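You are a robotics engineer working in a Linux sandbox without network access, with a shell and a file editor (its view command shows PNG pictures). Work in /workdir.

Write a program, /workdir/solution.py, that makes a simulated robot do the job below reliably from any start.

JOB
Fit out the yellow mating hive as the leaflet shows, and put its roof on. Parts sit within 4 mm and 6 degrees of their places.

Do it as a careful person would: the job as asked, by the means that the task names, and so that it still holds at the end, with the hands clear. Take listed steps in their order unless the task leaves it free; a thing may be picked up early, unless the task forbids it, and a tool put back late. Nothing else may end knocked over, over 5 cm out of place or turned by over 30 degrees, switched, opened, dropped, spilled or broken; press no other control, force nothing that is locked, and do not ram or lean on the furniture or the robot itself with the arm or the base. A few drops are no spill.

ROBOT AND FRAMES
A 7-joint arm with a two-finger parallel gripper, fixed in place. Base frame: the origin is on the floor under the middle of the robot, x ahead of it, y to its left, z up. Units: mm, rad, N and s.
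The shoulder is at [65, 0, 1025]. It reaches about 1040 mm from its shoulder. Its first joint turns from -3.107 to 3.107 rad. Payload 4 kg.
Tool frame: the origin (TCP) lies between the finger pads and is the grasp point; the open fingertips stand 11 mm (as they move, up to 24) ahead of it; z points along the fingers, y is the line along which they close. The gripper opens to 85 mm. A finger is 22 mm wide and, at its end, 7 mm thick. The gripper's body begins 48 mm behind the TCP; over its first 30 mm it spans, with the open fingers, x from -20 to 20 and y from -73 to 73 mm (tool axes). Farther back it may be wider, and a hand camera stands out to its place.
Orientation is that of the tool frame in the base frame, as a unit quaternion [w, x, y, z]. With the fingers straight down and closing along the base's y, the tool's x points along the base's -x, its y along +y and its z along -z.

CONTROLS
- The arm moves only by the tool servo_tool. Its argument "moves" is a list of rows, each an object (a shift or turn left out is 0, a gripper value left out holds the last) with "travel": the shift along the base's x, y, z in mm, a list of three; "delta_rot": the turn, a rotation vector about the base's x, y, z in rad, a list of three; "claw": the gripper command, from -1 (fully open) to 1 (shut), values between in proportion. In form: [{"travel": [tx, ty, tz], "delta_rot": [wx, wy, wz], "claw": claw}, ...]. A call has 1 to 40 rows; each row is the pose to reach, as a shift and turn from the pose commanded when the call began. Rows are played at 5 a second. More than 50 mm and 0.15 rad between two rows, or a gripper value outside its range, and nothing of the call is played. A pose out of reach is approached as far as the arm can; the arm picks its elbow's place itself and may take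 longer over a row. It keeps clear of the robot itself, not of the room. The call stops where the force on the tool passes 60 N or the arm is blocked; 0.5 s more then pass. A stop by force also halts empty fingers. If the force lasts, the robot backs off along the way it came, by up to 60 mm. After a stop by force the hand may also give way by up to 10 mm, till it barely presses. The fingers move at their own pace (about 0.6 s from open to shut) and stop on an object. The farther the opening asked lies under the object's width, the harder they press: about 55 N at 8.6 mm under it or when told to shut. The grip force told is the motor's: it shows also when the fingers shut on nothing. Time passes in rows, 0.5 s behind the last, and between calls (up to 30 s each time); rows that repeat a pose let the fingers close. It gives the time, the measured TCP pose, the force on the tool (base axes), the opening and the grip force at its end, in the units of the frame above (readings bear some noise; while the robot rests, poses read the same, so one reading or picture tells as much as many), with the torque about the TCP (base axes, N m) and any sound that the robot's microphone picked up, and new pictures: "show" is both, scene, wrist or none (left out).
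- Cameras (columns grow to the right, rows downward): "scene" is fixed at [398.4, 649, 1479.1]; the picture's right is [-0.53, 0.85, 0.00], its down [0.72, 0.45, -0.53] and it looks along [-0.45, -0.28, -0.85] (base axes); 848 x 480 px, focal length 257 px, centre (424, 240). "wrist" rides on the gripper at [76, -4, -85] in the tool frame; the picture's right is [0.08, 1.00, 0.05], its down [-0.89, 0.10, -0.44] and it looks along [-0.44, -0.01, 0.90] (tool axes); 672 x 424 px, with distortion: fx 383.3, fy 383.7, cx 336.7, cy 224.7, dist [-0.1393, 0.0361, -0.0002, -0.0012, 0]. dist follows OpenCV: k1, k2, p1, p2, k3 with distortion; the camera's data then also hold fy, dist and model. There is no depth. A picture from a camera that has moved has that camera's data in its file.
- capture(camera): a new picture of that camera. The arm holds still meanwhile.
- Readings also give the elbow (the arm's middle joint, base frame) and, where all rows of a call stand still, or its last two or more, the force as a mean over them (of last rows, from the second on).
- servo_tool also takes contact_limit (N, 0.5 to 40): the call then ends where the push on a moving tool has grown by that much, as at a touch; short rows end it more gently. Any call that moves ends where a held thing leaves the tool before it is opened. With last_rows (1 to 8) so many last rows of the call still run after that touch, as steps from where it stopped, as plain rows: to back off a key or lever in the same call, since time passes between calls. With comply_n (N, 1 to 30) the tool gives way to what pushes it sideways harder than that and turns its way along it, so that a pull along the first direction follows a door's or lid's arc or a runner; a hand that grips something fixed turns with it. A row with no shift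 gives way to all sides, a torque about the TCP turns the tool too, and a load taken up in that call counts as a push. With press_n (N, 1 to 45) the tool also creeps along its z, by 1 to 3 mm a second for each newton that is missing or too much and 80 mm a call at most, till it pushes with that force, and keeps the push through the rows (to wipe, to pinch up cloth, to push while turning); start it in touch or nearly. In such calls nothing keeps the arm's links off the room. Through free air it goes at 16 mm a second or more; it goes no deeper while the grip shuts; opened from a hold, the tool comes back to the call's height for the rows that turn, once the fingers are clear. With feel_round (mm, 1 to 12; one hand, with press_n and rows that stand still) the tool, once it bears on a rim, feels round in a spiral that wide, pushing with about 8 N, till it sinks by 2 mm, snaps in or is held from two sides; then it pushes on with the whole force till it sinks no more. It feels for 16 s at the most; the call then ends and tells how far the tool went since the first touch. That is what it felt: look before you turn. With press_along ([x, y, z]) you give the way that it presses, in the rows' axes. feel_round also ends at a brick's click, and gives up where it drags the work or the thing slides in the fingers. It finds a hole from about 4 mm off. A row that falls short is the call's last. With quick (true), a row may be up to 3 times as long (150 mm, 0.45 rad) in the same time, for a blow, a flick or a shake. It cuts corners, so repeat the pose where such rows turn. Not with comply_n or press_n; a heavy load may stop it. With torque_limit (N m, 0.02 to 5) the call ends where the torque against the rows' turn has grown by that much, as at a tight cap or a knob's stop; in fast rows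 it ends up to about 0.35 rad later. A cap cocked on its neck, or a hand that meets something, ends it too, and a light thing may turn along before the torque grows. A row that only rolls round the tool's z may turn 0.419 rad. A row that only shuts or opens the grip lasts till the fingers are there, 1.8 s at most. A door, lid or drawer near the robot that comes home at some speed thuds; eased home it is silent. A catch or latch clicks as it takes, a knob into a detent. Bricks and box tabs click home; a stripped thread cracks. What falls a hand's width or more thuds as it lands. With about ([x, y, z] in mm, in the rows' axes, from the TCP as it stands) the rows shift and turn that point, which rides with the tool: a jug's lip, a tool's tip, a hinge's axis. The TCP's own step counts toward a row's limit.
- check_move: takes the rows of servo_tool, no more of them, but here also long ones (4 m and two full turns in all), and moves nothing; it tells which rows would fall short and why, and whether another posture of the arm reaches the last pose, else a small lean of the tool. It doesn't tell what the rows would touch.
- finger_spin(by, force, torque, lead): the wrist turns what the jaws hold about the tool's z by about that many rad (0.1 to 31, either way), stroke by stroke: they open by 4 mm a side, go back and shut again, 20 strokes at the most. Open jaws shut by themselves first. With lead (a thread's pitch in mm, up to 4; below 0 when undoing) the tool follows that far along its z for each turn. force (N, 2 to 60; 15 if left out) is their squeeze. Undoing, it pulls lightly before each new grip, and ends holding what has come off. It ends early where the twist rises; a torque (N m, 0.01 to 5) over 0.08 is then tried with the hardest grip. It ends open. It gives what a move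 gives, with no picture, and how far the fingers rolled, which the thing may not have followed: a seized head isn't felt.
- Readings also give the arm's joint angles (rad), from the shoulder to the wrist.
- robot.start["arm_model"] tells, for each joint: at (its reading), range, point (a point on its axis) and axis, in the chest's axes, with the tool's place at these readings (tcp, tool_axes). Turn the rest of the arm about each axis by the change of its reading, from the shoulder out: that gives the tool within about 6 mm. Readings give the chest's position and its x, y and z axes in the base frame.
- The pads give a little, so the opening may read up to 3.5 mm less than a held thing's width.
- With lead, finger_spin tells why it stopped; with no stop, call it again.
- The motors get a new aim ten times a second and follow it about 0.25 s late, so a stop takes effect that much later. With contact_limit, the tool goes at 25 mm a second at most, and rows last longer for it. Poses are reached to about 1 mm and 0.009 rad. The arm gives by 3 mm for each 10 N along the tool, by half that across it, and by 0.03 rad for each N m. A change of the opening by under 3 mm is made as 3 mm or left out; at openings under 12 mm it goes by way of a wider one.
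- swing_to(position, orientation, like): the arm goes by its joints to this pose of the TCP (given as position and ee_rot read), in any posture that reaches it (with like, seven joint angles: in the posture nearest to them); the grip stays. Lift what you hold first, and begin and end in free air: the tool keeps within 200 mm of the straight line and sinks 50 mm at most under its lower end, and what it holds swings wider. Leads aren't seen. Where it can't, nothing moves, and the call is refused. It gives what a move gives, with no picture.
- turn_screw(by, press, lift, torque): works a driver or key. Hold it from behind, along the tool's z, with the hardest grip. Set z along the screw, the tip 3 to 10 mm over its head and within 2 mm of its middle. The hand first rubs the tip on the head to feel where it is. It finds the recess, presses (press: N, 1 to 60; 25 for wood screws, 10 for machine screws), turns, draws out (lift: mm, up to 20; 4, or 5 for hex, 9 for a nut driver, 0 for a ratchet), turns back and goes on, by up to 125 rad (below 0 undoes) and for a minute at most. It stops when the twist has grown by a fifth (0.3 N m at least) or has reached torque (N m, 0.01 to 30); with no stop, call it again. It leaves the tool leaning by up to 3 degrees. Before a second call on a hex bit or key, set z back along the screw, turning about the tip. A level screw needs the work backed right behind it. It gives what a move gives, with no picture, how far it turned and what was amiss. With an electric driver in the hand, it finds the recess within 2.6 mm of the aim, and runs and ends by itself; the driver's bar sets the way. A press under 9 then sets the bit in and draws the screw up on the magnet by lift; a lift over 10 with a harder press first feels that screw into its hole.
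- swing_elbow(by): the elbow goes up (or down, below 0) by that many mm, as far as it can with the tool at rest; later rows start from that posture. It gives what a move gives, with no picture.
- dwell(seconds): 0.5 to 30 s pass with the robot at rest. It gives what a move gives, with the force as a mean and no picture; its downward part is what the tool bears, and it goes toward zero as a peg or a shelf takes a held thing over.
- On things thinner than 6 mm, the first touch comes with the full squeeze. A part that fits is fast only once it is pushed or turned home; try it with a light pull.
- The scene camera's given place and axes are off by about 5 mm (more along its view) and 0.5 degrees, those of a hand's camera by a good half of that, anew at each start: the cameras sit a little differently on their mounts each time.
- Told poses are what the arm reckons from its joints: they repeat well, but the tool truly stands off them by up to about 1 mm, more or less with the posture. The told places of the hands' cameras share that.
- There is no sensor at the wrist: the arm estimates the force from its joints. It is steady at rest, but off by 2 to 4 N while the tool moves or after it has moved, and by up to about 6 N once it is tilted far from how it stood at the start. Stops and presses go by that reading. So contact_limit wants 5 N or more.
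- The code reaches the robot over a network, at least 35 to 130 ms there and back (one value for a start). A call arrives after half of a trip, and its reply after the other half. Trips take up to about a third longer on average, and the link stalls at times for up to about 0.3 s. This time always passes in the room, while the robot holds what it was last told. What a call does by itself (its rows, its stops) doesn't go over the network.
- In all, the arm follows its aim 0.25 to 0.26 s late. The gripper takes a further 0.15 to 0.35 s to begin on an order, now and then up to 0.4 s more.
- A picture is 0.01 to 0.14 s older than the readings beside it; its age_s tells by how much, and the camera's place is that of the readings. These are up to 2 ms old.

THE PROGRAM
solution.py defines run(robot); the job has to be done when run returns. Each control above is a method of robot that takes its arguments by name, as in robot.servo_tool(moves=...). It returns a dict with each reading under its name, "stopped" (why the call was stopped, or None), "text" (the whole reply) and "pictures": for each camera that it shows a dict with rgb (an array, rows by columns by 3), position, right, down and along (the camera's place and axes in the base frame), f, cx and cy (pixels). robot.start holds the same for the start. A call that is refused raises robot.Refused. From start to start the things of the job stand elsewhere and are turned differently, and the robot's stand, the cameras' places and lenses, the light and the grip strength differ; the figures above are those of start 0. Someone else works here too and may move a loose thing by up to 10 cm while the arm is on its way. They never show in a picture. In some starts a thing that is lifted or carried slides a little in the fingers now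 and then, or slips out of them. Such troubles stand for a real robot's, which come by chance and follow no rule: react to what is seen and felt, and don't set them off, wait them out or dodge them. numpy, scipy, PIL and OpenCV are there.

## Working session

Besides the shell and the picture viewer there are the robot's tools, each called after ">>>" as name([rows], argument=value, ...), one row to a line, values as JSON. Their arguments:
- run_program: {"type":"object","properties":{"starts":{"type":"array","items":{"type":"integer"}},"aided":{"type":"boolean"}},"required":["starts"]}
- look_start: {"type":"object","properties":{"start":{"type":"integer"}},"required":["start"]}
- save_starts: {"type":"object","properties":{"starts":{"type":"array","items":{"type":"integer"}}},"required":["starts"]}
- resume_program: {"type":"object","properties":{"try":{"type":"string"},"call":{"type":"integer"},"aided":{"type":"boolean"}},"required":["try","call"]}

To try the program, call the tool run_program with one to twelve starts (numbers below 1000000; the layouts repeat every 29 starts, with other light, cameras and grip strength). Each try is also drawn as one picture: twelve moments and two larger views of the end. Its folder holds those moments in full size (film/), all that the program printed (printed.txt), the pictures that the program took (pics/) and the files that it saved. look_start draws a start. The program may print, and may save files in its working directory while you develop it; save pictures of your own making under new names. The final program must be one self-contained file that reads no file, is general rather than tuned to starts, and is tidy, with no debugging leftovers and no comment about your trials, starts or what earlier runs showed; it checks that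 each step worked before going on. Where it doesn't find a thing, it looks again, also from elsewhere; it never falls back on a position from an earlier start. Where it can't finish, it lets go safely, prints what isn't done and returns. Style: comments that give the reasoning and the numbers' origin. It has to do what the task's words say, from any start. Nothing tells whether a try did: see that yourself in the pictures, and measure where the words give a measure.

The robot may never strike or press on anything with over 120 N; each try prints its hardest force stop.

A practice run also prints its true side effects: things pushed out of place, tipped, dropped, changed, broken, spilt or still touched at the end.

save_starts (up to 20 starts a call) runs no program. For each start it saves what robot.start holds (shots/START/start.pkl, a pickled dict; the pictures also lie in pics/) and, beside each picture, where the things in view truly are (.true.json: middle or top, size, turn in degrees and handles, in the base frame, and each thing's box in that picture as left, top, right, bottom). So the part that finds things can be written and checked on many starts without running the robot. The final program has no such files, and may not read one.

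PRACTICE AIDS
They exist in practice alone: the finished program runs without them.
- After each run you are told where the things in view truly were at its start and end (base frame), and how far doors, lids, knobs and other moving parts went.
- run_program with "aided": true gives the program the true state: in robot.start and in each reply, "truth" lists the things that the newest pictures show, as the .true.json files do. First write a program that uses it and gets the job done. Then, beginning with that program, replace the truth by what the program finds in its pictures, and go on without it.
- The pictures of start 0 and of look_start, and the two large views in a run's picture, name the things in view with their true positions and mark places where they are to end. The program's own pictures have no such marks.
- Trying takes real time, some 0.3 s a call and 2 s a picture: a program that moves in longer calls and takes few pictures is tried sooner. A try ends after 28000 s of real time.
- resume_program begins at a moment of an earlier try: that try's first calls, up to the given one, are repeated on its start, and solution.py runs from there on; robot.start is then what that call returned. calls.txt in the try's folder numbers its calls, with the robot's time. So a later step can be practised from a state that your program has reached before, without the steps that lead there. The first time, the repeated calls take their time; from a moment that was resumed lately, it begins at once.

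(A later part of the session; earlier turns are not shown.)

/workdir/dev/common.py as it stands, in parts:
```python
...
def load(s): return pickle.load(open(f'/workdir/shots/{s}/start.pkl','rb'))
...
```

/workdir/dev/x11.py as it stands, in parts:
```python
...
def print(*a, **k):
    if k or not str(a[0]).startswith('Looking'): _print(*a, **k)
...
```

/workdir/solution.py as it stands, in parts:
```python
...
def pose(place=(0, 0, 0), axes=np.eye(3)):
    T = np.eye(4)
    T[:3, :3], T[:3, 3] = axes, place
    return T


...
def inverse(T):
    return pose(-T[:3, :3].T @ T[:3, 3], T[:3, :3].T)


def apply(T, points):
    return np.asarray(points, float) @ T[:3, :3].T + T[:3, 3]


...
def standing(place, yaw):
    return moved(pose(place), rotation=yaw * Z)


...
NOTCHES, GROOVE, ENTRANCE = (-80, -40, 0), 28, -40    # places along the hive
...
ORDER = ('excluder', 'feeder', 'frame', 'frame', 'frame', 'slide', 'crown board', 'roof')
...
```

>>> run_program(starts=[153,154,155,156,157,158,159,160,161,162,163,164])

```text
start 153: the program ran to its end; ended at 820 s after 360 calls; force stops 0; side effects: none; picture: runs/058_start153/film.png
truly, at the start (base frame, mm): hive body middle [489.0, 439.0, 800.0], turned 151.0 degrees; wax frame middle [254.0, 615.0, 807.0], turned 123.0 degrees; wax frame middle [282.0, 571.0, 807.0], turned 123.0 degrees; wax frame middle [310.0, 528.0, 807.0], turned 123.0 degrees; queen excluder middle [290.0, 742.0, 797.0], turned -64.0 degrees; entrance slide middle [153.0, 770.0, 749.0], turned -142.0 degrees; fondant feeder middle [733.0, -30.0, 789.0], turned -109.0 degrees; crown board middle [526.0, 99.0, 754.0], turned -58.0 degrees; hive roof middle [672.0, 214.0, 770.0], turned -73.0 degrees
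truly, at the end (base frame, mm): hive body middle [489.0, 438.0, 800.0], turned 151.0 degrees; entrance slide middle [552.0, 474.0, 794.0], turned 151.0 degrees; hive roof middle [481.0, 427.0, 866.0], turned 151.0 degrees; frame stand middle [282.0, 571.0, 794.0], turned -57.0 degrees; slotted block middle [254.0, 726.0, 759.0], turned -64.0 degrees; mating hive leaflet middle [806.0, 530.0, 869.0], turned -61.0 degrees
The hive is fitted out and has its roof on.

start 154: the program ran to its end; ended at 788 s after 371 calls; force stops 0; side effects: none; picture: runs/058_start154/film.png
truly, at the start (base frame, mm): hive body middle [532.0, 378.0, 803.0], turned -130.0 degrees; wax frame middle [288.0, 506.0, 811.0], turned 142.0 degrees; wax frame middle [328.0, 475.0, 811.0], turned 142.0 degrees; wax frame middle [369.0, 443.0, 811.0], turned 142.0 degrees; queen excluder middle [247.0, 669.0, 800.0], turned -48.0 degrees; entrance slide middle [329.0, 781.0, 752.0], turned 108.0 degrees; fondant feeder middle [722.0, -55.0, 792.0], turned -79.0 degrees; crown board middle [587.0, 142.0, 758.0], turned -67.0 degrees; hive roof middle [795.0, 155.0, 774.0], turned -53.0 degrees
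truly, at the end (base frame, mm): hive body middle [532.0, 379.0, 803.0], turned -130.0 degrees; entrance slide middle [509.0, 447.0, 798.0], turned -130.0 degrees; hive roof middle [543.0, 369.0, 869.0], turned 49.0 degrees; frame stand middle [328.0, 475.0, 798.0], turned -38.0 degrees; mating hive leaflet middle [773.0, 554.0, 893.0], turned -52.0 degrees
Looking again, as the feeder does not show where it was expected.
The hive is fitted out and has its roof on.

start 155: the program ran to its end; ended at 678 s after 306 calls; force stops 0; side effects: none; picture: runs/058_start155/film.png
truly, at the start (base frame, mm): hive body middle [439.0, 344.0, 792.0], turned -58.0 degrees; wax frame middle [175.0, 434.0, 800.0], turned 119.0 degrees; wax frame middle [200.0, 388.0, 800.0], turned 119.0 degrees; wax frame middle [226.0, 341.0, 800.0], turned 119.0 degrees; queen excluder middle [162.0, 724.0, 788.0], turned -29.0 degrees; entrance slide middle [100.0, 574.0, 741.0], turned -11.0 degrees; fondant feeder middle [517.0, -176.0, 780.0], turned -106.0 degrees; crown board middle [475.0, 37.0, 745.0], turned -60.0 degrees; hive roof middle [711.0, 135.0, 761.0], turned 116.0 degrees; frame stand middle [200.0, 388.0, 786.0], turned -61.0 degrees; slotted block middle [159.0, 688.0, 749.0], turned -31.0 degrees
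truly, at the end (base frame, mm): hive body middle [439.0, 344.0, 792.0], turned -58.0 degrees; entrance slide middle [365.0, 342.0, 786.0], turned -58.0 degrees; hive roof middle [453.0, 351.0, 860.0], turned 122.0 degrees; frame stand middle [200.0, 388.0, 786.0], turned -61.0 degrees; mating hive leaflet middle [650.0, 568.0, 879.0], turned -59.0 degrees
The hive is fitted out and has its roof on.

start 156: the program ran to its end; ended at 722 s after 335 calls; force stops 0; side effects: none; picture: runs/058_start156/film.png
truly, at the start (base frame, mm): hive body middle [418.0, 238.0, 793.0], turned -58.0 degrees; wax frame middle [336.0, 535.0, 801.0], turned 149.0 degrees; wax frame middle [380.0, 508.0, 801.0], turned 149.0 degrees; wax frame middle [424.0, 481.0, 801.0], turned 149.0 degrees; queen excluder middle [255.0, 618.0, 790.0], turned -35.0 degrees; entrance slide middle [197.0, 713.0, 742.0], turned 164.0 degrees; fondant feeder middle [767.0, -41.0, 782.0], turned 108.0 degrees; crown board middle [636.0, 76.0, 748.0], turned -33.0 degrees; hive roof middle [598.0, 386.0, 764.0], turned -50.0 degrees; frame stand middle [380.0, 508.0, 788.0], turned -31.0 degrees; slotted block middle [231.0, 586.0, 752.0], turned -35.0 degrees
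truly, at the end (base frame, mm): hive body middle [418.0, 238.0, 793.0], turned -58.0 degrees; entrance slide middle [346.0, 237.0, 787.0], turned -58.0 degrees; hive roof middle [431.0, 246.0, 859.0], turned -58.0 degrees
The hive is fitted out and has its roof on.

start 157: the program ran to its end; ended at 666 s after 309 calls; force stops 0; side effects: none; picture: runs/058_start157/film.png
truly, at the start (base frame, mm): hive body middle [536.0, 490.0, 803.0], turned 132.0 degrees; wax frame middle [243.0, 507.0, 810.0], turned 126.0 degrees; wax frame middle [274.0, 465.0, 810.0], turned 126.0 degrees; wax frame middle [305.0, 422.0, 810.0], turned 126.0 degrees; queen excluder middle [242.0, 644.0, 799.0], turned -59.0 degrees; entrance slide middle [170.0, 708.0, 751.0], turned -56.0 degrees; fondant feeder middle [680.0, -66.0, 791.0], turned 6.0 degrees; crown board middle [553.0, 129.0, 756.0], turned -45.0 degrees; hive roof middle [778.0, 199.0, 773.0], turned -142.0 degrees; frame stand middle [274.0, 465.0, 797.0], turned -54.0 degrees; slotted block middle [216.0, 630.0, 761.0], turned -59.0 degrees
truly, at the end (base frame, mm): entrance slide middle [609.0, 503.0, 797.0], turned 132.0 degrees; hive roof middle [526.0, 478.0, 870.0], turned -48.0 degrees; frame stand middle [274.0, 465.0, 797.0], turned -54.0 degrees; mating hive leaflet middle [793.0, 587.0, 888.0], turned -51.0 degrees
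The hive is fitted out and has its roof on.

start 158: the program ran to its end; ended at 881 s after 412 calls; force stops 0; side effects: none; picture: runs/058_start158/film.png
truly, at the start (base frame, mm): hive body middle [358.0, 344.0, 795.0], turned 6.0 degrees; wax frame middle [222.0, 592.0, 802.0], turned 119.0 degrees; wax frame middle [248.0, 545.0, 802.0], turned 119.0 degrees; wax frame middle [274.0, 499.0, 802.0], turned 119.0 degrees; queen excluder middle [125.0, 637.0, 791.0], turned -48.0 degrees; entrance slide middle [50.0, 700.0, 742.0], turned 115.0 degrees; fondant feeder middle [647.0, -106.0, 783.0], turned -53.0 degrees; crown board middle [506.0, 74.0, 748.0], turned -53.0 degrees; hive roof middle [728.0, 194.0, 764.0], turned -95.0 degrees
truly, at the end (base frame, mm): hive body middle [357.0, 344.0, 795.0], turned 6.0 degrees; entrance slide middle [326.0, 276.0, 789.0], turned 6.0 degrees; hive roof middle [355.0, 359.0, 863.0], turned 7.0 degrees; frame stand middle [248.0, 545.0, 789.0], turned -61.0 degrees; mating hive leaflet middle [645.0, 568.0, 862.0], turned -45.0 degrees
The hive is fitted out and has its roof on.

start 159: the program ran to its end; ended at 784 s after 364 calls; force stops 0; side effects: none; picture: runs/058_start159/film.png
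truly, at the start (base frame, mm): hive body middle [345.0, 444.0, 789.0], turned -139.0 degrees; wax frame middle [121.0, 570.0, 797.0], turned 125.0 degrees; wax frame middle [153.0, 526.0, 797.0], turned 125.0 degrees; wax frame middle [184.0, 481.0, 797.0], turned 125.0 degrees; queen excluder middle [139.0, 769.0, 786.0], turned -58.0 degrees; entrance slide middle [238.0, 679.0, 735.0], turned -98.0 degrees; fondant feeder middle [680.0, -22.0, 778.0], turned 79.0 degrees; crown board middle [399.0, 134.0, 741.0], turned -46.0 degrees; hive roof middle [580.0, 229.0, 758.0], turned -48.0 degrees; frame stand middle [153.0, 526.0, 783.0], turned -55.0 degrees
truly, at the end (base frame, mm): hive body middle [345.0, 444.0, 789.0], turned -139.0 degrees; entrance slide middle [331.0, 520.0, 783.0], turned -139.0 degrees; hive roof middle [354.0, 434.0, 860.0], turned -139.0 degrees; frame stand middle [153.0, 526.0, 783.0], turned -55.0 degrees; mating hive leaflet middle [605.0, 607.0, 860.0], turned -38.0 degrees
Looking again, as the roof does not show where it was expected.
The hive is fitted out and has its roof on.

start 160: the program ran to its end; ended at 800 s after 367 calls; force stops 0; side effects: none; picture: runs/058_start160/film.png
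truly, at the start (base frame, mm): hive body middle [452.0, 398.0, 785.0], turned -44.0 degrees; wax frame middle [183.0, 462.0, 793.0], turned 136.0 degrees; wax frame middle [220.0, 427.0, 793.0], turned 136.0 degrees; wax frame middle [257.0, 391.0, 793.0], turned 136.0 degrees; queen excluder middle [136.0, 680.0, 782.0], turned -36.0 degrees; entrance slide middle [107.0, 739.0, 737.0], turned -89.0 degrees; fondant feeder middle [714.0, -117.0, 774.0], turned 13.0 degrees; crown board middle [447.0, 57.0, 740.0], turned -36.0 degrees; hive roof middle [643.0, 129.0, 756.0], turned 119.0 degrees; frame stand middle [220.0, 427.0, 780.0], turned -44.0 degrees; slotted block middle [113.0, 648.0, 744.0], turned -36.0 degrees
truly, at the end (base frame, mm): hive body middle [450.0, 399.0, 785.0], turned -44.0 degrees; entrance slide middle [381.0, 381.0, 779.0], turned -44.0 degrees; hive roof middle [460.0, 409.0, 851.0], turned 136.0 degrees; mating hive leaflet middle [709.0, 461.0, 860.0], turned -49.0 degrees; frame stand middle [220.0, 427.0, 780.0], turned -44.0 degrees
Looking again, as the feeder does not show where it was expected.
Looking again, as the part has slipped out of the fingers.
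The hive is fitted out and has its roof on.

start 161: the program ran to its end; ended at 891 s after 399 calls; force stops 0; side effects: none; picture: runs/058_start161/film.png
truly, at the start (base frame, mm): hive body middle [470.0, 469.0, 801.0], turned -37.0 degrees; wax frame middle [205.0, 593.0, 808.0], turned 100.0 degrees; wax frame middle [214.0, 542.0, 808.0], turned 100.0 degrees; wax frame middle [222.0, 491.0, 808.0], turned 100.0 degrees; queen excluder middle [14.0, 620.0, 797.0], turned -41.0 degrees; entrance slide middle [293.0, 421.0, 749.0], turned -47.0 degrees; fondant feeder middle [742.0, 153.0, 789.0], turned 114.0 degrees; crown board middle [512.0, 123.0, 755.0], turned -28.0 degrees; hive roof middle [618.0, 324.0, 771.0], turned -133.0 degrees; frame stand middle [214.0, 542.0, 795.0], turned -80.0 degrees; slotted block middle [-13.0, 591.0, 759.0], turned -41.0 degrees
truly, at the end (base frame, mm): hive body middle [470.0, 469.0, 801.0], turned -37.0 degrees; entrance slide middle [402.0, 442.0, 795.0], turned -37.0 degrees; hive roof middle [479.0, 480.0, 867.0], turned 143.0 degrees; mating hive leaflet middle [515.0, 697.0, 871.0], turned -41.0 degrees; frame stand middle [214.0, 542.0, 795.0], turned -80.0 degrees
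Looking again, as the part has slipped out of the fingers.
Looking again, as the part has slipped out of the fingers.
The hive is fitted out and has its roof on.

start 162: the program ran to its end; ended at 747 s after 331 calls; force stops 0; side effects: none; picture: runs/058_start162/film.png
truly, at the start (base frame, mm): hive body middle [280.0, 417.0, 801.0], turned 81.0 degrees; wax frame middle [58.0, 604.0, 808.0], turned 152.0 degrees; wax frame middle [103.0, 580.0, 808.0], turned 152.0 degrees; wax frame middle [148.0, 556.0, 808.0], turned 152.0 degrees; queen excluder middle [5.0, 731.0, 797.0], turned -40.0 degrees; entrance slide middle [-200.0, 572.0, 750.0], turned 48.0 degrees; fondant feeder middle [620.0, 141.0, 789.0], turned 61.0 degrees; crown board middle [455.0, 204.0, 756.0], turned -40.0 degrees; hive roof middle [566.0, 336.0, 771.0], turned 148.0 degrees; frame stand middle [103.0, 580.0, 795.0], turned -28.0 degrees
truly, at the end (base frame, mm): hive body middle [280.0, 417.0, 801.0], turned 81.0 degrees; entrance slide middle [334.0, 371.0, 795.0], turned 81.0 degrees; hive roof middle [267.0, 419.0, 866.0], turned -99.0 degrees; mating hive leaflet middle [405.0, 740.0, 871.0], turned -49.0 degrees; frame stand middle [103.0, 580.0, 795.0], turned -28.0 degrees
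The hive is fitted out and has its roof on.

start 163: the program ran to its end; ended at 964 s after 437 calls; force stops 0; side effects: none; picture: runs/058_start163/film.png
truly, at the start (base frame, mm): hive body middle [493.0, 405.0, 796.0], turned 152.0 degrees; wax frame middle [211.0, 497.0, 804.0], turned -43.0 degrees; wax frame middle [249.0, 462.0, 804.0], turned 137.0 degrees; wax frame middle [286.0, 426.0, 804.0], turned 137.0 degrees; queen excluder middle [174.0, 708.0, 793.0], turned -58.0 degrees; entrance slide middle [112.0, 719.0, 756.0], turned -46.0 degrees; fondant feeder middle [570.0, 46.0, 785.0], turned -108.0 degrees; crown board middle [420.0, 200.0, 751.0], turned 137.0 degrees; hive roof middle [699.0, 164.0, 767.0], turned -47.0 degrees; frame stand middle [249.0, 462.0, 791.0], turned -43.0 degrees
truly, at the end (base frame, mm): hive body middle [496.0, 404.0, 796.0], turned 152.0 degrees; entrance slide middle [558.0, 441.0, 790.0], turned 152.0 degrees; hive roof middle [489.0, 392.0, 862.0], turned 152.0 degrees; frame stand middle [249.0, 462.0, 791.0], turned -43.0 degrees; mating hive leaflet middle [568.0, 699.0, 873.0], turned -45.0 degrees
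Looking again, as the slide does not show where it was expected.
Looking again, as the fingers shut to 0.0 mm on the slide.
The hive is fitted out and has its roof on.

start 164: the program ran to its end; ended at 748 s after 329 calls; force stops 0; side effects: none; picture: runs/058_start164/film.png
truly, at the start (base frame, mm): hive body middle [538.0, 95.0, 794.0], turned -88.0 degrees; wax frame middle [453.0, 381.0, 802.0], turned 88.0 degrees; wax frame middle [451.0, 329.0, 802.0], turned 88.0 degrees; wax frame middle [449.0, 276.0, 802.0], turned 88.0 degrees; queen excluder middle [477.0, 541.0, 791.0], turned -78.0 degrees; entrance slide middle [608.0, 307.0, 742.0], turned -161.0 degrees; fondant feeder middle [500.0, -348.0, 783.0], turned 19.0 degrees; crown board middle [424.0, -120.0, 748.0], turned -69.0 degrees; hive roof middle [698.0, -182.0, 764.0], turned -125.0 degrees; frame stand middle [451.0, 329.0, 788.0], turned -92.0 degrees
truly, at the end (base frame, mm): hive body middle [538.0, 95.0, 794.0], turned -88.0 degrees; entrance slide middle [474.0, 131.0, 788.0], turned -88.0 degrees; hive roof middle [553.0, 96.0, 861.0], turned -88.0 degrees; frame stand middle [451.0, 329.0, 788.0], turned -92.0 degrees; mating hive leaflet middle [789.0, 236.0, 866.0], turned -94.0 degrees
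The hive is fitted out and has its roof on.
```

```bash
cd /workdir && cat dev/k3.py; python - <<'P'
import numpy as np
D={153:((489,438,800,151),(552,474,794,151),(481,427,866,151)),154:((532,379,803,-130),(509,447,798,-130),(543,369,869,49)),155:((439,344,792,-58),(365,342,786,-58),(453,351,860,122)),
156:((418,238,793,-58),(346,237,787,-58),(431,246,859,-58)),157:((536,490,803,132),(609,503,797,132),(526,478,870,-48)),158:((357,344,795,6),(326,276,789,6),(355,359,863,7)),
159:((345,444,789,-139),(331,520,783,-139),(354,434,860,-139)),160:((450,399,785,-44),(381,381,779,-44),(460,409,851,136)),161:((470,469,801,-37),(402,442,795,-37),(479,480,867,143)),
162:((280,417,801,81),(334,371,795,81),(267,419,866,-99)),163:((496,404,796,152),(558,441,790,152),(489,392,862,152)),164:((538,95,794,-88),(474,131,788,-88),(553,96,861,-88))}
for n,(h,s,r) in D.items():
    a=np.radians(h[3]); R=np.array([[np.cos(a),np.sin(a),0],[-np.sin(a),np.cos(a),0],[0,0,1]])
    print(n,'slide',(R@(np.array(s[:3])-h[:3])).round(1),s[3]-h[3],'roof',(R@(np.array(r[:3])-h[:3])).round(1),(r[3]-h[3]+90)%180-90)
P
ls runs/058_start160; ls runs/058_start160/pics | wc -l; ls runs/058_start160/pics | head -6; tail -3 runs/058_start160/calls.txt; cat runs/058_start160/pics/$(ls runs/058_start160/pics | sed -n 5p) | tr -d ' \n' | cut -c1-400
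```

```text
from lib import *
import re,sys
# true place of every part in the true hive frame, at the inspection that accepted it
for d in sorted(sum((glob.glob('/workdir/runs/%s_start*'%r) for r in sys.argv[1:]),[])):
    F=pickle.load(open(d+'/fits.pickle','rb')); txt=open(d+'/log.txt').read(); out=[]
    want=[(GROOVE,0,58.5),(68,0,56),(-80,0,66),(-40,0,66),(0,0,66),(-40,-80.05,52),(0,0,119.5),(0,0,128.5)]
    for w,blk in zip(want,txt.split('INSTALL ')[1:]):
        if 'FAILED' in blk: break
        kind=blk.split(' cpu')[0]; f=F[int(re.findall(r'fit(\d+) '+kind,blk)[-1])]
        h=[o for o in f['truth'] if o['name']=='hive body'][0]; k=h['size'][0]/224
        H=standing(h['centre'],np.radians(h['yaw']))@pose((0,15*k,-58*k))
        L=[o for o in f['truth'] if o['name']==NAMES[kind]]
        if not L: out.append('?'); continue
        o=min(L,key=lambda o:np.linalg.norm(apply(inverse(H),o['centre'])-k*np.array(w)))
        out.append('%.1f/%d/%d'%(np.linalg.norm(apply(inverse(H),o['centre'])-k*np.array(w)),abs((o['yaw']-h['yaw']+90)%180-90),o['tilt']))
    print(d[-3:],*out)
153 slide [-37.6 -62.   -6. ] 0 roof [ 1.7 13.5 66. ] 0
154 slide [-37.3 -61.3  -5. ] 0 roof [ 0.6 14.9 66. ] -1
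155 slide [-37.5 -63.8  -6. ] 0 roof [ 1.5 15.6 68. ] 0
156 slide [-37.3 -61.6  -6. ] 0 roof [ 0.1 15.3 66. ] 0
157 slide [-39.2 -62.9  -6. ] 0 roof [-2.2 15.5 67. ] 0
158 slide [-37.9 -64.4  -6. ] 0 roof [-0.4 15.1 68. ] 1
159 slide [-39.3 -66.5  -6. ] 0 roof [-0.2 13.5 71. ] 0
160 slide [-37.1 -60.9  -6. ] 0 roof [ 0.2 14.1 66. ] 0
161 slide [-38.1 -62.5  -6. ] 0 roof [ 0.6 14.2 66. ] 0
162 slide [-37.  -60.5  -6. ] 0 roof [-0.1 13.2 65. ] 0
163 slide [-37.4 -61.8  -6. ] 0 roof [ 0.5 13.9 66. ] 0
164 slide [-38.2 -62.7  -6. ] 0 roof [-0.5 15.  67. ] 0
calls.txt
film
film.png
pics
printed.txt
solution.py
190
000_scene.json
000_scene.png
000_wrist.json
000_wrist.png
004_wrist.json
004_wrist.png
365 798.4 s swing_to
366 798.5 s capture
367 800.4 s swing_to
{"position":[60.6,510.5,1275.3],"right":[0.9997,0.0255,0.0055],"down":[0.026,-0.993,-0.115],"along":[0.0026,0.1151,-0.9934],"f":326.8,"cx":327.8,"cy":220.3,"fy":327.2,"dist":[-0.1733,0.0459,-0.0003,-0.0012,0],"model":"radial","age_s":0.127}
```

View /workdir/runs/058_start163/film.png

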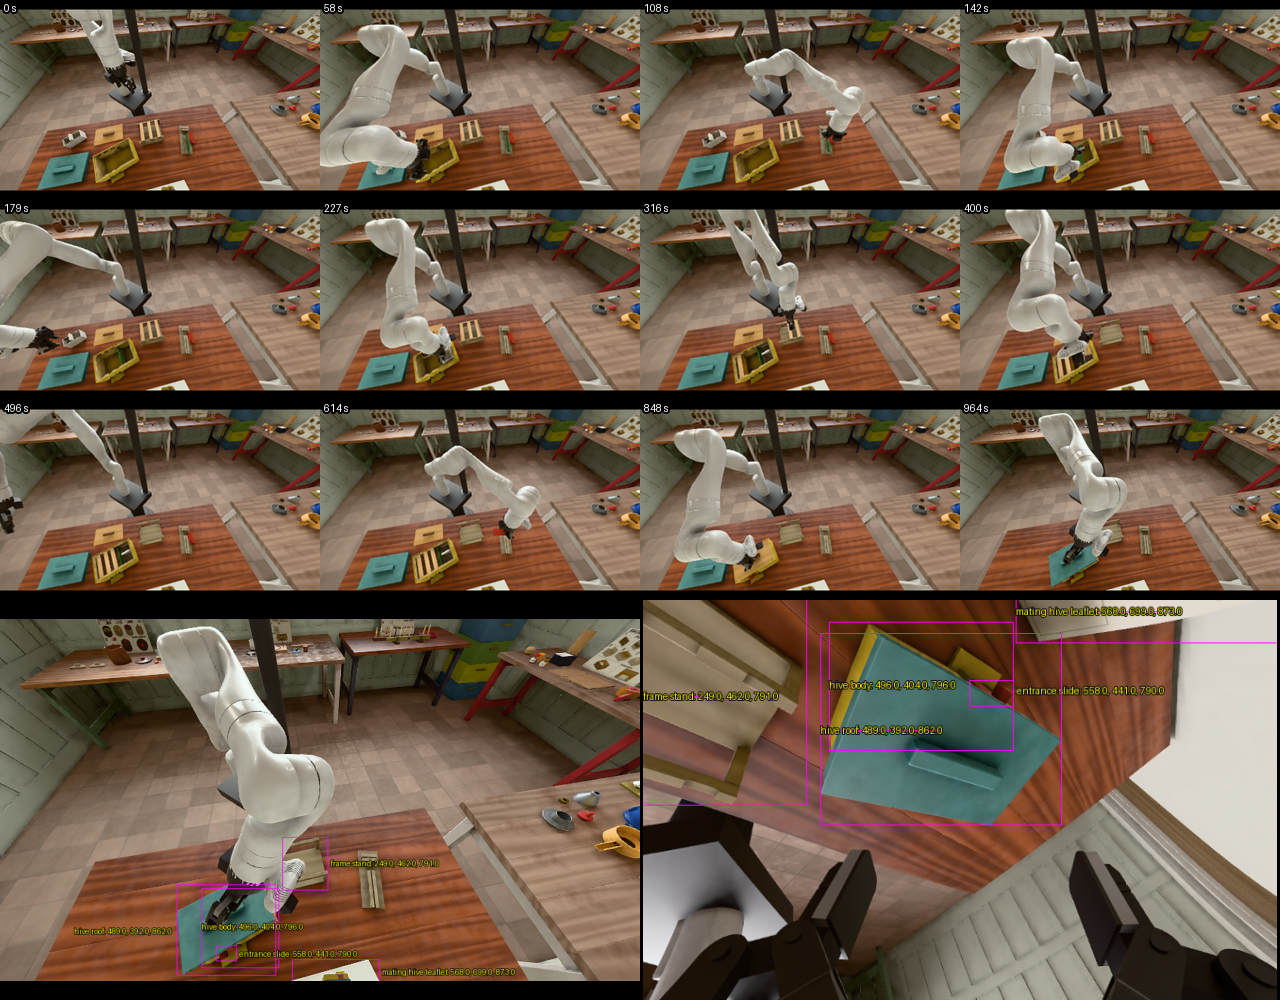

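```bash
cd /workdir && cat > dev/m3.py <<'P'
import numpy as np,cv2,json,glob
D={153:(489,438,800,151,.94),154:(532,379,803,-130,.94),155:(439,344,792,-58,.965),156:(418,238,793,-58,.94),157:(536,490,803,132,.955),158:(357,344,795,6,.97),159:(345,444,789,-139,1.0),160:(450,399,785,-44,.935),161:(470,469,801,-37,.945),162:(280,417,801,81,.925),163:(496,404,796,152,.94),164:(538,95,794,-88,.955)}
tiles=[]
for n,(x,y,z,yaw,k) in D.items():
    a=np.radians(yaw); R=np.array([[np.cos(a),-np.sin(a),0],[np.sin(a),np.cos(a),0],[0,0,1]])
    u,v=np.meshgrid(np.linspace(-130,130,312),np.linspace(95,-105,240))
    P=(np.dstack([u,v+15,np.full_like(u,58)])*k)@R.T+(x,y,z)
    S=[]
    for f in sorted(glob.glob('runs/058_start%d/pics/*_wrist.json'%n)):
        c=json.load(open(f)); C=(P-c['position'])@np.array([c['right'],c['down'],c['along']]).T
        if C[...,2].min()<30: continue
        p=C[...,:2]/C[...,2:]; r2=(p**2).sum(-1,keepdims=True); p=p*(1+c['dist'][0]*r2+c['dist'][1]*r2**2)*(c['f'],c['fy'])+(c['cx'],c['cy'])
        im=cv2.remap(cv2.imread(f[:-4]+'png'),p.astype('f4'),None,cv2.INTER_CUBIC)
        if (im.max(2)<25).mean()>0.2: continue
        h=cv2.cvtColor(im,cv2.COLOR_BGR2HSV); green=((h[...,0]>45)&(h[...,0]<110)&(h[...,1]>60)&(h[...,2]>35))
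        S.append((int(f.split('/')[-1][:3]),im,green[50:180,160:215].mean(),green[30:200,30:280].mean(),h[60:170,40:90,2].std()))
    op=[s for s in S if s[2]>0.03 and s[3]<0.1 and s[2]>2.5*s[3]]
    bd=[s for s in S if s[0]>op[-1][0] and s[3]<0.003]
    print(n,[s[0] for s in op[-4:]],[s[0] for s in bd])
    for s in (op[-2],bd[-1]):
        im=s[1].copy(); cv2.putText(im,'%d #%d'%(n,s[0]),(3,14),0,0.5,(255,255,255),2); cv2.putText(im,'%d #%d'%(n,s[0]),(3,14),0,0.5,(255,0,0),1); tiles.append(im)
cv2.imwrite('v/a.png',np.vstack([np.hstack(tiles[i:i+6]) for i in range(0,24,6)]))
P
python dev/m3.py
```

```text
153 [213, 314, 325, 327] [352, 363, 365, 368]
154 [330, 341, 344, 347] [369, 371, 378, 381]
155 [205, 275, 279, 296] [300, 302, 309, 311, 314]
156 [196, 198, 303, 307] [332, 341, 343]
157 [165, 195, 197, 277] [313, 315, 320]
158 [225, 388, 391, 393] [412, 422, 424]
159 [216, 224, 226, 317] [339, 341, 348, 351, 354, 367]
160 [262, 328, 338, 342] [364, 373, 375]
161 [316, 327, 338, 341] [361, 370, 373, 375, 377, 393, 397, 399, 402, 404, 406]
162 [221, 302, 305, 307] [326, 328, 337, 340]
163 [275, 373, 383, 385] [410, 412, 417, 421, 425, 429, 433, 437, 445, 450]
164 [207, 216, 298, 301] [335, 337, 341]
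```

View /workdir/v/a.png

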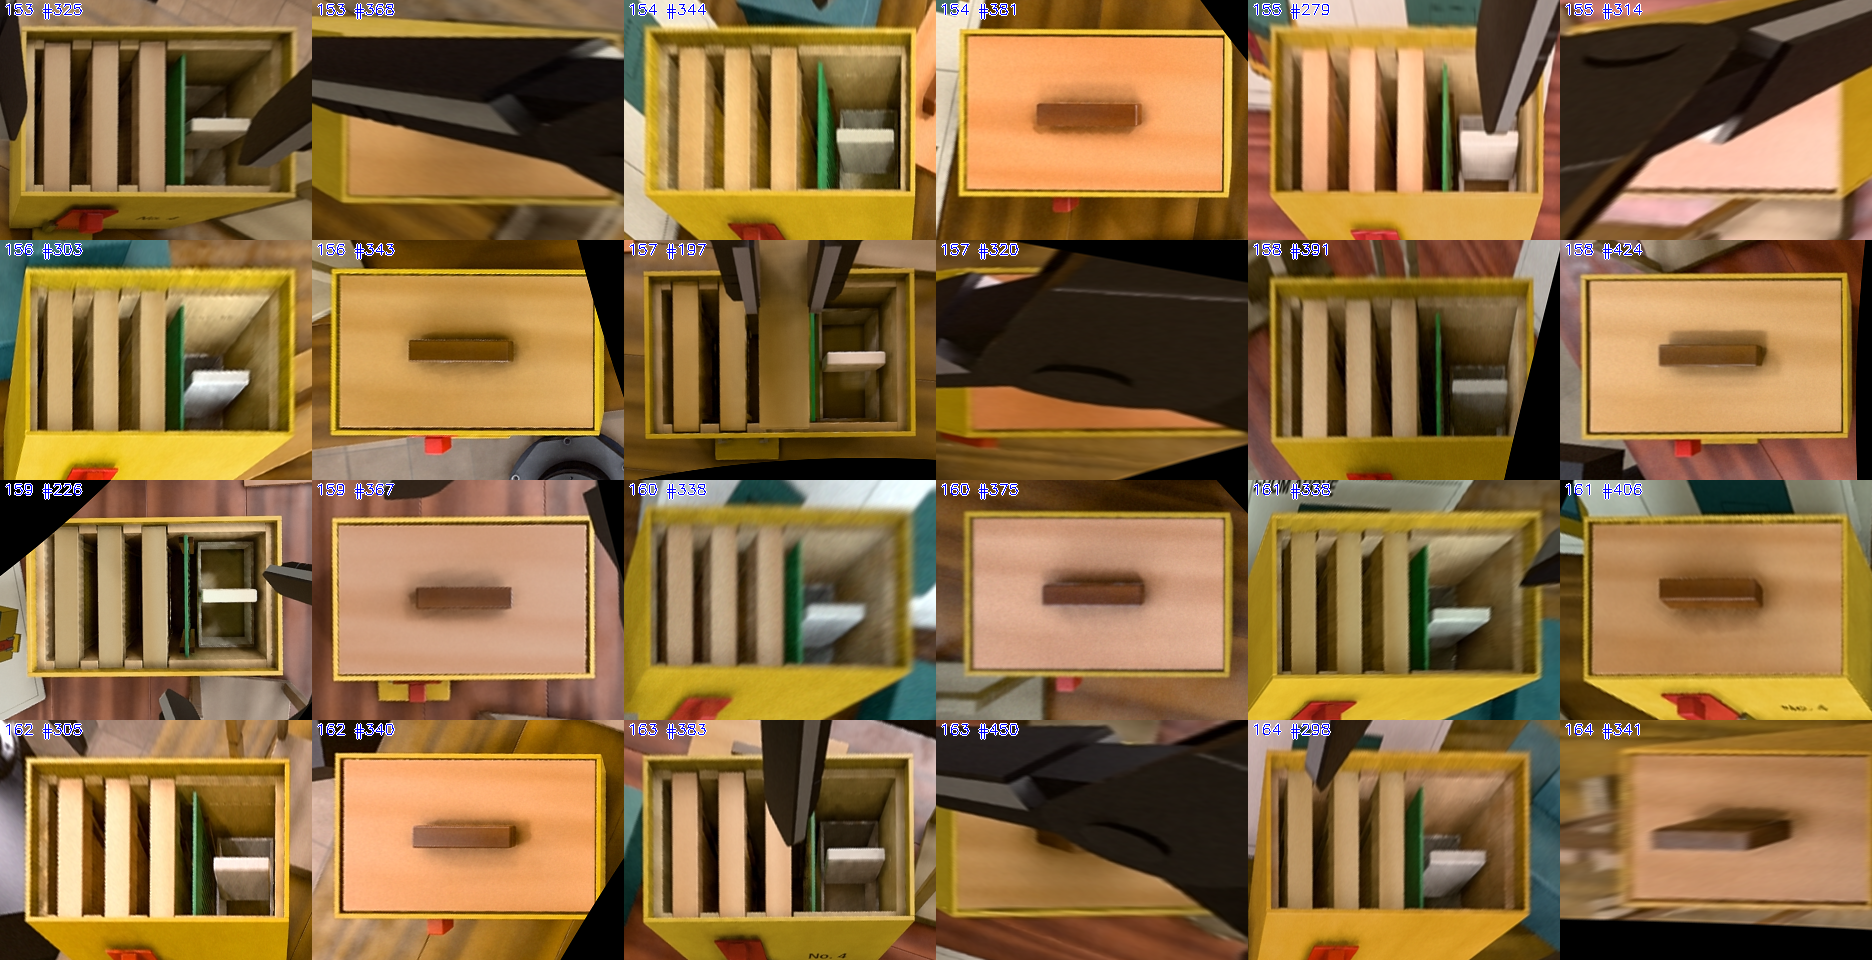

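```bash
cd /workdir && cp solution.py dev/cache/final_058.py && sed -e 's/for s in (op\[-2\],bd\[-1\]):/for s in [s for s in S if (n,s[0]) in ((153,365),(155,311),(157,277),(157,315),(163,445),(164,337))]:/' -e 's/range(0,24,6)/range(0,6,6)/' -e '/^    print/d' dev/m3.py > dev/m4.py && python dev/m4.py && python - <<'P'
import glob
for n,p in {153:325,154:344,155:279,156:303,157:277,158:391,159:317,160:338,161:338,162:305,163:383,164:298}.items():
    d='runs/058_start%d/'%n
    pics=[int(f.split('/')[-1][:3]) for f in sorted(glob.glob(d+'pics/*_wrist.png'))][1:]
    caps=[l.split()[0] for l in open(d+'calls.txt') if 'capture' in l]
    print(n,len(pics)==len(caps),caps[pics.index(p)])
P
cat > dev/m5.py <<'P'

def run(robot):
    N = {'frame': 'wax frame', 'feeder': 'fondant feeder', 'excluder': 'queen excluder'}
    tr = robot.capture(camera='wrist')['truth'] + robot.capture(camera='scene')['truth']
    h = [o for o in tr if o['name'] == 'hive body'][0]; k = h['size'][0] / 224
    H = standing(h['centre'], np.radians(h['yaw'])) @ pose((0, 15 * k, -58 * k)); out = []
    for kind, w in zip(ORDER, [(GROOVE, 0, 58.5), (68, 0, 56), (-80, 0, 66), (-40, 0, 66), (0, 0, 66)]):
        L = [o for o in tr if o['name'] == N[kind]]
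        if not L: out.append(kind + ' ?'); continue
        e = lambda o: np.linalg.norm(apply(inverse(H), o['centre']) - k * np.array(w))
        o = min(L, key=e); out.append('%s %.1f/%d/%d' % (kind, e(o), abs((o['yaw'] - h['yaw'] + 90) % 180 - 90), o['tilt']))
    print('k %.3f' % k, *out)
P
cat src/*.py dev/m5.py > solution.py
```

```text
153 True 283
154 True 302
155 True 240
156 True 263
157 True 239
158 True 347
159 True 276
160 True 297
161 True 296
162 True 265
163 True 339
164 True 257
```

View /workdir/v/a.png

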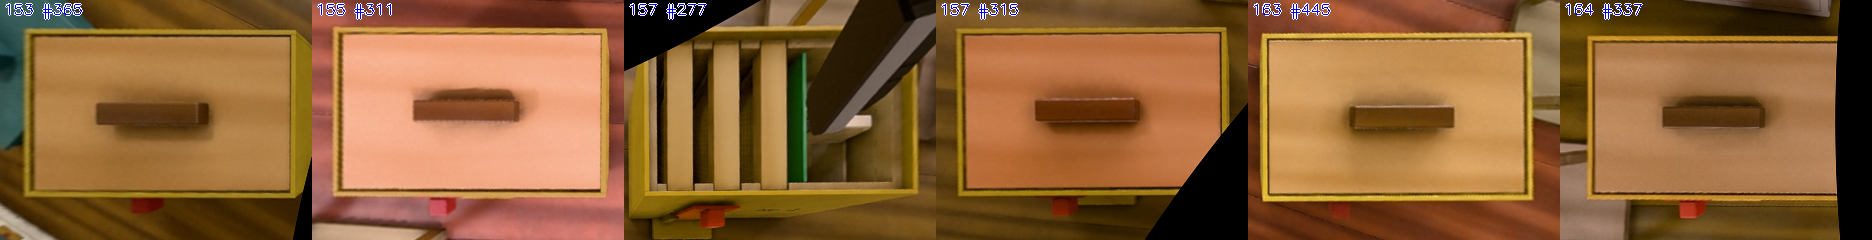

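>>> resume_program(try="058_start160", call=297, aided=true)

```text
start 160: the program ran to its end; ended at 663 s after 2 calls; force stops 0; side effects: none; picture: runs/059_start160/film.png
truly, at the start (base frame, mm): hive body middle [452.0, 398.0, 785.0], turned -44.0 degrees; wax frame middle [183.0, 462.0, 793.0], turned 136.0 degrees; wax frame middle [220.0, 427.0, 793.0], turned 136.0 degrees; wax frame middle [257.0, 391.0, 793.0], turned 136.0 degrees; queen excluder middle [136.0, 680.0, 782.0], turned -36.0 degrees; entrance slide middle [107.0, 739.0, 737.0], turned -89.0 degrees; fondant feeder middle [714.0, -117.0, 774.0], turned 13.0 degrees; crown board middle [447.0, 57.0, 740.0], turned -36.0 degrees; hive roof middle [643.0, 129.0, 756.0], turned 119.0 degrees; frame stand middle [220.0, 427.0, 780.0], turned -44.0 degrees; slotted block middle [113.0, 648.0, 744.0], turned -36.0 degrees
truly, at the end (base frame, mm): hive body middle [450.0, 399.0, 785.0], turned -44.0 degrees; wax frame middle [460.0, 409.0, 792.0], turned 136.0 degrees; wax frame middle [433.0, 436.0, 792.0], turned 136.0 degrees; wax frame middle [407.0, 461.0, 792.0], turned 136.0 degrees; queen excluder middle [479.0, 391.0, 786.0], turned -44.0 degrees; entrance slide middle [381.0, 381.0, 779.0], turned -44.0 degrees; fondant feeder middle [506.0, 365.0, 783.0], turned -44.0 degrees; crown board middle [447.0, 57.0, 740.0], turned -36.0 degrees; hive roof middle [643.0, 129.0, 756.0], turned 119.0 degrees; frame stand middle [220.0, 427.0, 780.0], turned -44.0 degrees; slotted block middle [113.0, 648.0, 744.0], turned -36.0 degrees
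k 0.933 excluder 0.7/0/1 feeder 0.7/0/0 frame 1.1/0/0 frame 1.1/0/0 frame 0.5/0/0
```

>>> resume_program(try="058_start153", call=283, aided=true)

```text
start 153: the program ran to its end; ended at 666 s after 2 calls; force stops 0; side effects: none; picture: runs/060_start153/film.png
truly, at the start (base frame, mm): hive body middle [489.0, 439.0, 800.0], turned 151.0 degrees; wax frame middle [254.0, 615.0, 807.0], turned 123.0 degrees; wax frame middle [282.0, 571.0, 807.0], turned 123.0 degrees; wax frame middle [310.0, 528.0, 807.0], turned 123.0 degrees; queen excluder middle [290.0, 742.0, 797.0], turned -64.0 degrees; entrance slide middle [153.0, 770.0, 749.0], turned -142.0 degrees; fondant feeder middle [733.0, -30.0, 789.0], turned -109.0 degrees; crown board middle [526.0, 99.0, 754.0], turned -58.0 degrees; hive roof middle [672.0, 214.0, 770.0], turned -73.0 degrees
truly, at the end (base frame, mm): hive body middle [489.0, 438.0, 800.0], turned 151.0 degrees; wax frame middle [482.0, 426.0, 807.0], turned -29.0 degrees; wax frame middle [514.0, 407.0, 807.0], turned 151.0 degrees; wax frame middle [548.0, 390.0, 807.0], turned 151.0 degrees; queen excluder middle [459.0, 438.0, 800.0], turned -29.0 degrees; entrance slide middle [552.0, 474.0, 794.0], turned 151.0 degrees; fondant feeder middle [427.0, 457.0, 798.0], turned 151.0 degrees; crown board middle [526.0, 99.0, 754.0], turned -58.0 degrees; hive roof middle [672.0, 214.0, 770.0], turned -73.0 degrees; mating hive leaflet middle [806.0, 530.0, 869.0], turned -61.0 degrees; frame stand middle [282.0, 571.0, 794.0], turned -57.0 degrees
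k 0.938 excluder 0.7/0/0 feeder 0.7/0/0 frame 0.9/0/0 frame 1.2/0/0 frame 0.6/0/0
```

>>> resume_program(try="058_start154", call=302, aided=true)

```text
start 154: the program ran to its end; ended at 649 s after 2 calls; force stops 0; side effects: none; picture: runs/061_start154/film.png
truly, at the start (base frame, mm): hive body middle [532.0, 378.0, 803.0], turned -130.0 degrees; wax frame middle [288.0, 506.0, 811.0], turned 142.0 degrees; wax frame middle [328.0, 475.0, 811.0], turned 142.0 degrees; wax frame middle [369.0, 443.0, 811.0], turned 142.0 degrees; queen excluder middle [247.0, 669.0, 800.0], turned -48.0 degrees; entrance slide middle [329.0, 781.0, 752.0], turned 108.0 degrees; fondant feeder middle [722.0, -55.0, 792.0], turned -79.0 degrees; crown board middle [587.0, 142.0, 758.0], turned -67.0 degrees; hive roof middle [795.0, 155.0, 774.0], turned -53.0 degrees
truly, at the end (base frame, mm): hive body middle [532.0, 379.0, 803.0], turned -130.0 degrees; wax frame middle [544.0, 370.0, 811.0], turned 50.0 degrees; wax frame middle [568.0, 399.0, 811.0], turned 50.0 degrees; wax frame middle [591.0, 427.0, 811.0], turned -131.0 degrees; queen excluder middle [526.0, 350.0, 804.0], turned -130.0 degrees; entrance slide middle [509.0, 447.0, 798.0], turned -130.0 degrees; fondant feeder middle [502.0, 321.0, 802.0], turned -130.0 degrees; crown board middle [587.0, 142.0, 758.0], turned -67.0 degrees; hive roof middle [795.0, 155.0, 774.0], turned -53.0 degrees; frame stand middle [328.0, 475.0, 798.0], turned -38.0 degrees; slotted block middle [218.0, 643.0, 762.0], turned -48.0 degrees; mating hive leaflet middle [773.0, 554.0, 893.0], turned -52.0 degrees
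k 0.938 excluder 0.6/0/1 feeder 0.9/0/0 frame 0.6/1/0 frame 1.3/0/0 frame 1.3/0/0
```

>>> resume_program(try="058_start155", call=240, aided=true)

```text
start 155: the program ran to its end; ended at 543 s after 2 calls; force stops 0; side effects: none; picture: runs/062_start155/film.png
truly, at the start (base frame, mm): hive body middle [439.0, 344.0, 792.0], turned -58.0 degrees; wax frame middle [175.0, 434.0, 800.0], turned 119.0 degrees; wax frame middle [200.0, 388.0, 800.0], turned 119.0 degrees; wax frame middle [226.0, 341.0, 800.0], turned 119.0 degrees; queen excluder middle [162.0, 724.0, 788.0], turned -29.0 degrees; entrance slide middle [100.0, 574.0, 741.0], turned -11.0 degrees; fondant feeder middle [517.0, -176.0, 780.0], turned -106.0 degrees; crown board middle [475.0, 37.0, 745.0], turned -60.0 degrees; hive roof middle [711.0, 135.0, 761.0], turned 116.0 degrees; frame stand middle [200.0, 388.0, 786.0], turned -61.0 degrees; slotted block middle [159.0, 688.0, 749.0], turned -31.0 degrees
truly, at the end (base frame, mm): hive body middle [439.0, 344.0, 792.0], turned -58.0 degrees; wax frame middle [452.0, 352.0, 799.0], turned 122.0 degrees; wax frame middle [431.0, 385.0, 799.0], turned -58.0 degrees; wax frame middle [410.0, 418.0, 799.0], turned 122.0 degrees; queen excluder middle [467.0, 329.0, 792.0], turned -58.0 degrees; entrance slide middle [365.0, 342.0, 786.0], turned -58.0 degrees; fondant feeder middle [488.0, 296.0, 790.0], turned -58.0 degrees; crown board middle [475.0, 37.0, 745.0], turned -60.0 degrees; hive roof middle [711.0, 135.0, 761.0], turned 116.0 degrees; frame stand middle [200.0, 388.0, 786.0], turned -61.0 degrees
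k 0.964 excluder 1.5/0/1 feeder 2.0/0/0 frame 1.2/0/0 frame 1.0/0/0 frame 1.1/0/0
```

>>> resume_program(try="058_start156", call=263, aided=true)

```text
start 156: the program ran to its end; ended at 572 s after 2 calls; force stops 0; side effects: none; picture: runs/063_start156/film.png
truly, at the start (base frame, mm): hive body middle [418.0, 238.0, 793.0], turned -58.0 degrees; wax frame middle [336.0, 535.0, 801.0], turned 149.0 degrees; wax frame middle [380.0, 508.0, 801.0], turned 149.0 degrees; wax frame middle [424.0, 481.0, 801.0], turned 149.0 degrees; queen excluder middle [255.0, 618.0, 790.0], turned -35.0 degrees; entrance slide middle [197.0, 713.0, 742.0], turned 164.0 degrees; fondant feeder middle [767.0, -41.0, 782.0], turned 108.0 degrees; crown board middle [636.0, 76.0, 748.0], turned -33.0 degrees; hive roof middle [598.0, 386.0, 764.0], turned -50.0 degrees; frame stand middle [380.0, 508.0, 788.0], turned -31.0 degrees; slotted block middle [231.0, 586.0, 752.0], turned -35.0 degrees
truly, at the end (base frame, mm): hive body middle [418.0, 238.0, 793.0], turned -58.0 degrees; wax frame middle [429.0, 245.0, 801.0], turned 122.0 degrees; wax frame middle [410.0, 278.0, 801.0], turned 122.0 degrees; wax frame middle [390.0, 310.0, 801.0], turned 122.0 degrees; queen excluder middle [444.0, 224.0, 794.0], turned -58.0 degrees; entrance slide middle [346.0, 237.0, 787.0], turned -58.0 degrees; fondant feeder middle [465.0, 192.0, 792.0], turned 122.0 degrees; crown board middle [636.0, 76.0, 748.0], turned -33.0 degrees; hive roof middle [598.0, 386.0, 764.0], turned -50.0 degrees; frame stand middle [380.0, 508.0, 788.0], turned -31.0 degrees; slotted block middle [231.0, 586.0, 752.0], turned -35.0 degrees
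k 0.938 excluder 1.0/0/0 feeder 1.7/0/0 frame 1.1/0/0 frame 0.9/0/0 frame 1.1/0/0
```

>>> resume_program(try="058_start157", call=239, aided=true)

```text
start 157: the program ran to its end; ended at 533 s after 2 calls; force stops 0; side effects: none; picture: runs/064_start157/film.png
truly, at the start (base frame, mm): hive body middle [536.0, 490.0, 803.0], turned 132.0 degrees; wax frame middle [243.0, 507.0, 810.0], turned 126.0 degrees; wax frame middle [274.0, 465.0, 810.0], turned 126.0 degrees; wax frame middle [305.0, 422.0, 810.0], turned 126.0 degrees; queen excluder middle [242.0, 644.0, 799.0], turned -59.0 degrees; entrance slide middle [170.0, 708.0, 751.0], turned -56.0 degrees; fondant feeder middle [680.0, -66.0, 791.0], turned 6.0 degrees; crown board middle [553.0, 129.0, 756.0], turned -45.0 degrees; hive roof middle [778.0, 199.0, 773.0], turned -142.0 degrees; frame stand middle [274.0, 465.0, 797.0], turned -54.0 degrees; slotted block middle [216.0, 630.0, 761.0], turned -59.0 degrees
truly, at the end (base frame, mm): hive body middle [536.0, 489.0, 803.0], turned 132.0 degrees; wax frame middle [525.0, 479.0, 810.0], turned 132.0 degrees; wax frame middle [551.0, 450.0, 810.0], turned 132.0 degrees; wax frame middle [576.0, 422.0, 810.0], turned 132.0 degrees; queen excluder middle [507.0, 500.0, 803.0], turned -48.0 degrees; entrance slide middle [609.0, 503.0, 797.0], turned 132.0 degrees; fondant feeder middle [482.0, 528.0, 801.0], turned -48.0 degrees; crown board middle [553.0, 129.0, 756.0], turned -45.0 degrees; hive roof middle [778.0, 199.0, 773.0], turned -142.0 degrees; mating hive leaflet middle [793.0, 587.0, 888.0], turned -51.0 degrees; frame stand middle [274.0, 465.0, 797.0], turned -54.0 degrees
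k 0.955 excluder 1.0/0/0 feeder 0.3/0/0 frame 1.0/0/0 frame 1.2/0/0 frame 0.8/0/0
```

>>> resume_program(try="058_start158", call=347, aided=true)

```text
start 158: the program ran to its end; ended at 752 s after 2 calls; force stops 0; side effects: none; picture: runs/065_start158/film.png
truly, at the start (base frame, mm): hive body middle [358.0, 344.0, 795.0], turned 6.0 degrees; wax frame middle [222.0, 592.0, 802.0], turned 119.0 degrees; wax frame middle [248.0, 545.0, 802.0], turned 119.0 degrees; wax frame middle [274.0, 499.0, 802.0], turned 119.0 degrees; queen excluder middle [125.0, 637.0, 791.0], turned -48.0 degrees; entrance slide middle [50.0, 700.0, 742.0], turned 115.0 degrees; fondant feeder middle [647.0, -106.0, 783.0], turned -53.0 degrees; crown board middle [506.0, 74.0, 748.0], turned -53.0 degrees; hive roof middle [728.0, 194.0, 764.0], turned -95.0 degrees
truly, at the end (base frame, mm): hive body middle [357.0, 344.0, 795.0], turned 6.0 degrees; wax frame middle [355.0, 360.0, 802.0], turned -173.0 degrees; wax frame middle [316.0, 354.0, 802.0], turned 7.0 degrees; wax frame middle [279.0, 350.0, 802.0], turned -174.0 degrees; queen excluder middle [383.0, 363.0, 795.0], turned 6.0 degrees; entrance slide middle [326.0, 276.0, 789.0], turned 6.0 degrees; fondant feeder middle [421.0, 366.0, 793.0], turned -173.0 degrees; crown board middle [506.0, 74.0, 748.0], turned -53.0 degrees; hive roof middle [728.0, 194.0, 764.0], turned -95.0 degrees; frame stand middle [248.0, 545.0, 789.0], turned -61.0 degrees
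k 0.973 excluder 1.8/0/1 feeder 0.6/1/0 frame 1.3/0/0 frame 1.2/1/0 frame 1.7/1/0
```

>>> resume_program(try="058_start159", call=276, aided=true)

```text
start 159: the program ran to its end; ended at 612 s after 2 calls; force stops 0; side effects: none; picture: runs/066_start159/film.png
truly, at the start (base frame, mm): hive body middle [345.0, 444.0, 789.0], turned -139.0 degrees; wax frame middle [121.0, 570.0, 797.0], turned 125.0 degrees; wax frame middle [153.0, 526.0, 797.0], turned 125.0 degrees; wax frame middle [184.0, 481.0, 797.0], turned 125.0 degrees; queen excluder middle [139.0, 769.0, 786.0], turned -58.0 degrees; entrance slide middle [238.0, 679.0, 735.0], turned -98.0 degrees; fondant feeder middle [680.0, -22.0, 778.0], turned 79.0 degrees; crown board middle [399.0, 134.0, 741.0], turned -46.0 degrees; hive roof middle [580.0, 229.0, 758.0], turned -48.0 degrees; frame stand middle [153.0, 526.0, 783.0], turned -55.0 degrees
truly, at the end (base frame, mm): hive body middle [345.0, 444.0, 789.0], turned -139.0 degrees; wax frame middle [355.0, 434.0, 797.0], turned -139.0 degrees; wax frame middle [385.0, 460.0, 797.0], turned 41.0 degrees; wax frame middle [415.0, 486.0, 797.0], turned 41.0 degrees; queen excluder middle [334.0, 415.0, 790.0], turned -139.0 degrees; entrance slide middle [331.0, 520.0, 783.0], turned -139.0 degrees; fondant feeder middle [303.0, 389.0, 787.0], turned -139.0 degrees; crown board middle [399.0, 134.0, 741.0], turned -46.0 degrees; hive roof middle [580.0, 229.0, 758.0], turned -48.0 degrees; frame stand middle [153.0, 526.0, 783.0], turned -55.0 degrees; slotted block middle [103.0, 749.0, 746.0], turned -57.0 degrees; mating hive leaflet middle [605.0, 607.0, 860.0], turned -38.0 degrees
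k 0.996 excluder 0.8/0/0 feeder 1.0/0/0 frame 1.0/0/0 frame 1.2/0/0 frame 1.3/0/0
```

>>> resume_program(try="058_start161", call=296, aided=true)

```text
start 161: the program ran to its end; ended at 664 s after 2 calls; force stops 0; side effects: none; picture: runs/067_start161/film.png
truly, at the start (base frame, mm): hive body middle [470.0, 469.0, 801.0], turned -37.0 degrees; wax frame middle [205.0, 593.0, 808.0], turned 100.0 degrees; wax frame middle [214.0, 542.0, 808.0], turned 100.0 degrees; wax frame middle [222.0, 491.0, 808.0], turned 100.0 degrees; queen excluder middle [14.0, 620.0, 797.0], turned -41.0 degrees; entrance slide middle [293.0, 421.0, 749.0], turned -47.0 degrees; fondant feeder middle [742.0, 153.0, 789.0], turned 114.0 degrees; crown board middle [512.0, 123.0, 755.0], turned -28.0 degrees; hive roof middle [618.0, 324.0, 771.0], turned -133.0 degrees; frame stand middle [214.0, 542.0, 795.0], turned -80.0 degrees; slotted block middle [-13.0, 591.0, 759.0], turned -41.0 degrees
truly, at the end (base frame, mm): hive body middle [470.0, 469.0, 801.0], turned -37.0 degrees; wax frame middle [478.0, 480.0, 808.0], turned -37.0 degrees; wax frame middle [447.0, 503.0, 808.0], turned -37.0 degrees; wax frame middle [418.0, 525.0, 808.0], turned -37.0 degrees; queen excluder middle [499.0, 464.0, 801.0], turned 143.0 degrees; entrance slide middle [402.0, 442.0, 795.0], turned -37.0 degrees; fondant feeder middle [530.0, 442.0, 799.0], turned 143.0 degrees; crown board middle [512.0, 123.0, 755.0], turned -28.0 degrees; hive roof middle [618.0, 324.0, 771.0], turned -133.0 degrees; frame stand middle [214.0, 542.0, 795.0], turned -80.0 degrees; mating hive leaflet middle [515.0, 697.0, 871.0], turned -41.0 degrees; slotted block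 middle [-12.0, 592.0, 759.0], turned -41.0 degrees
k 0.938 excluder 0.8/0/1 feeder 0.7/0/0 frame 0.8/0/0 frame 1.6/0/0 frame 0.7/0/0
```

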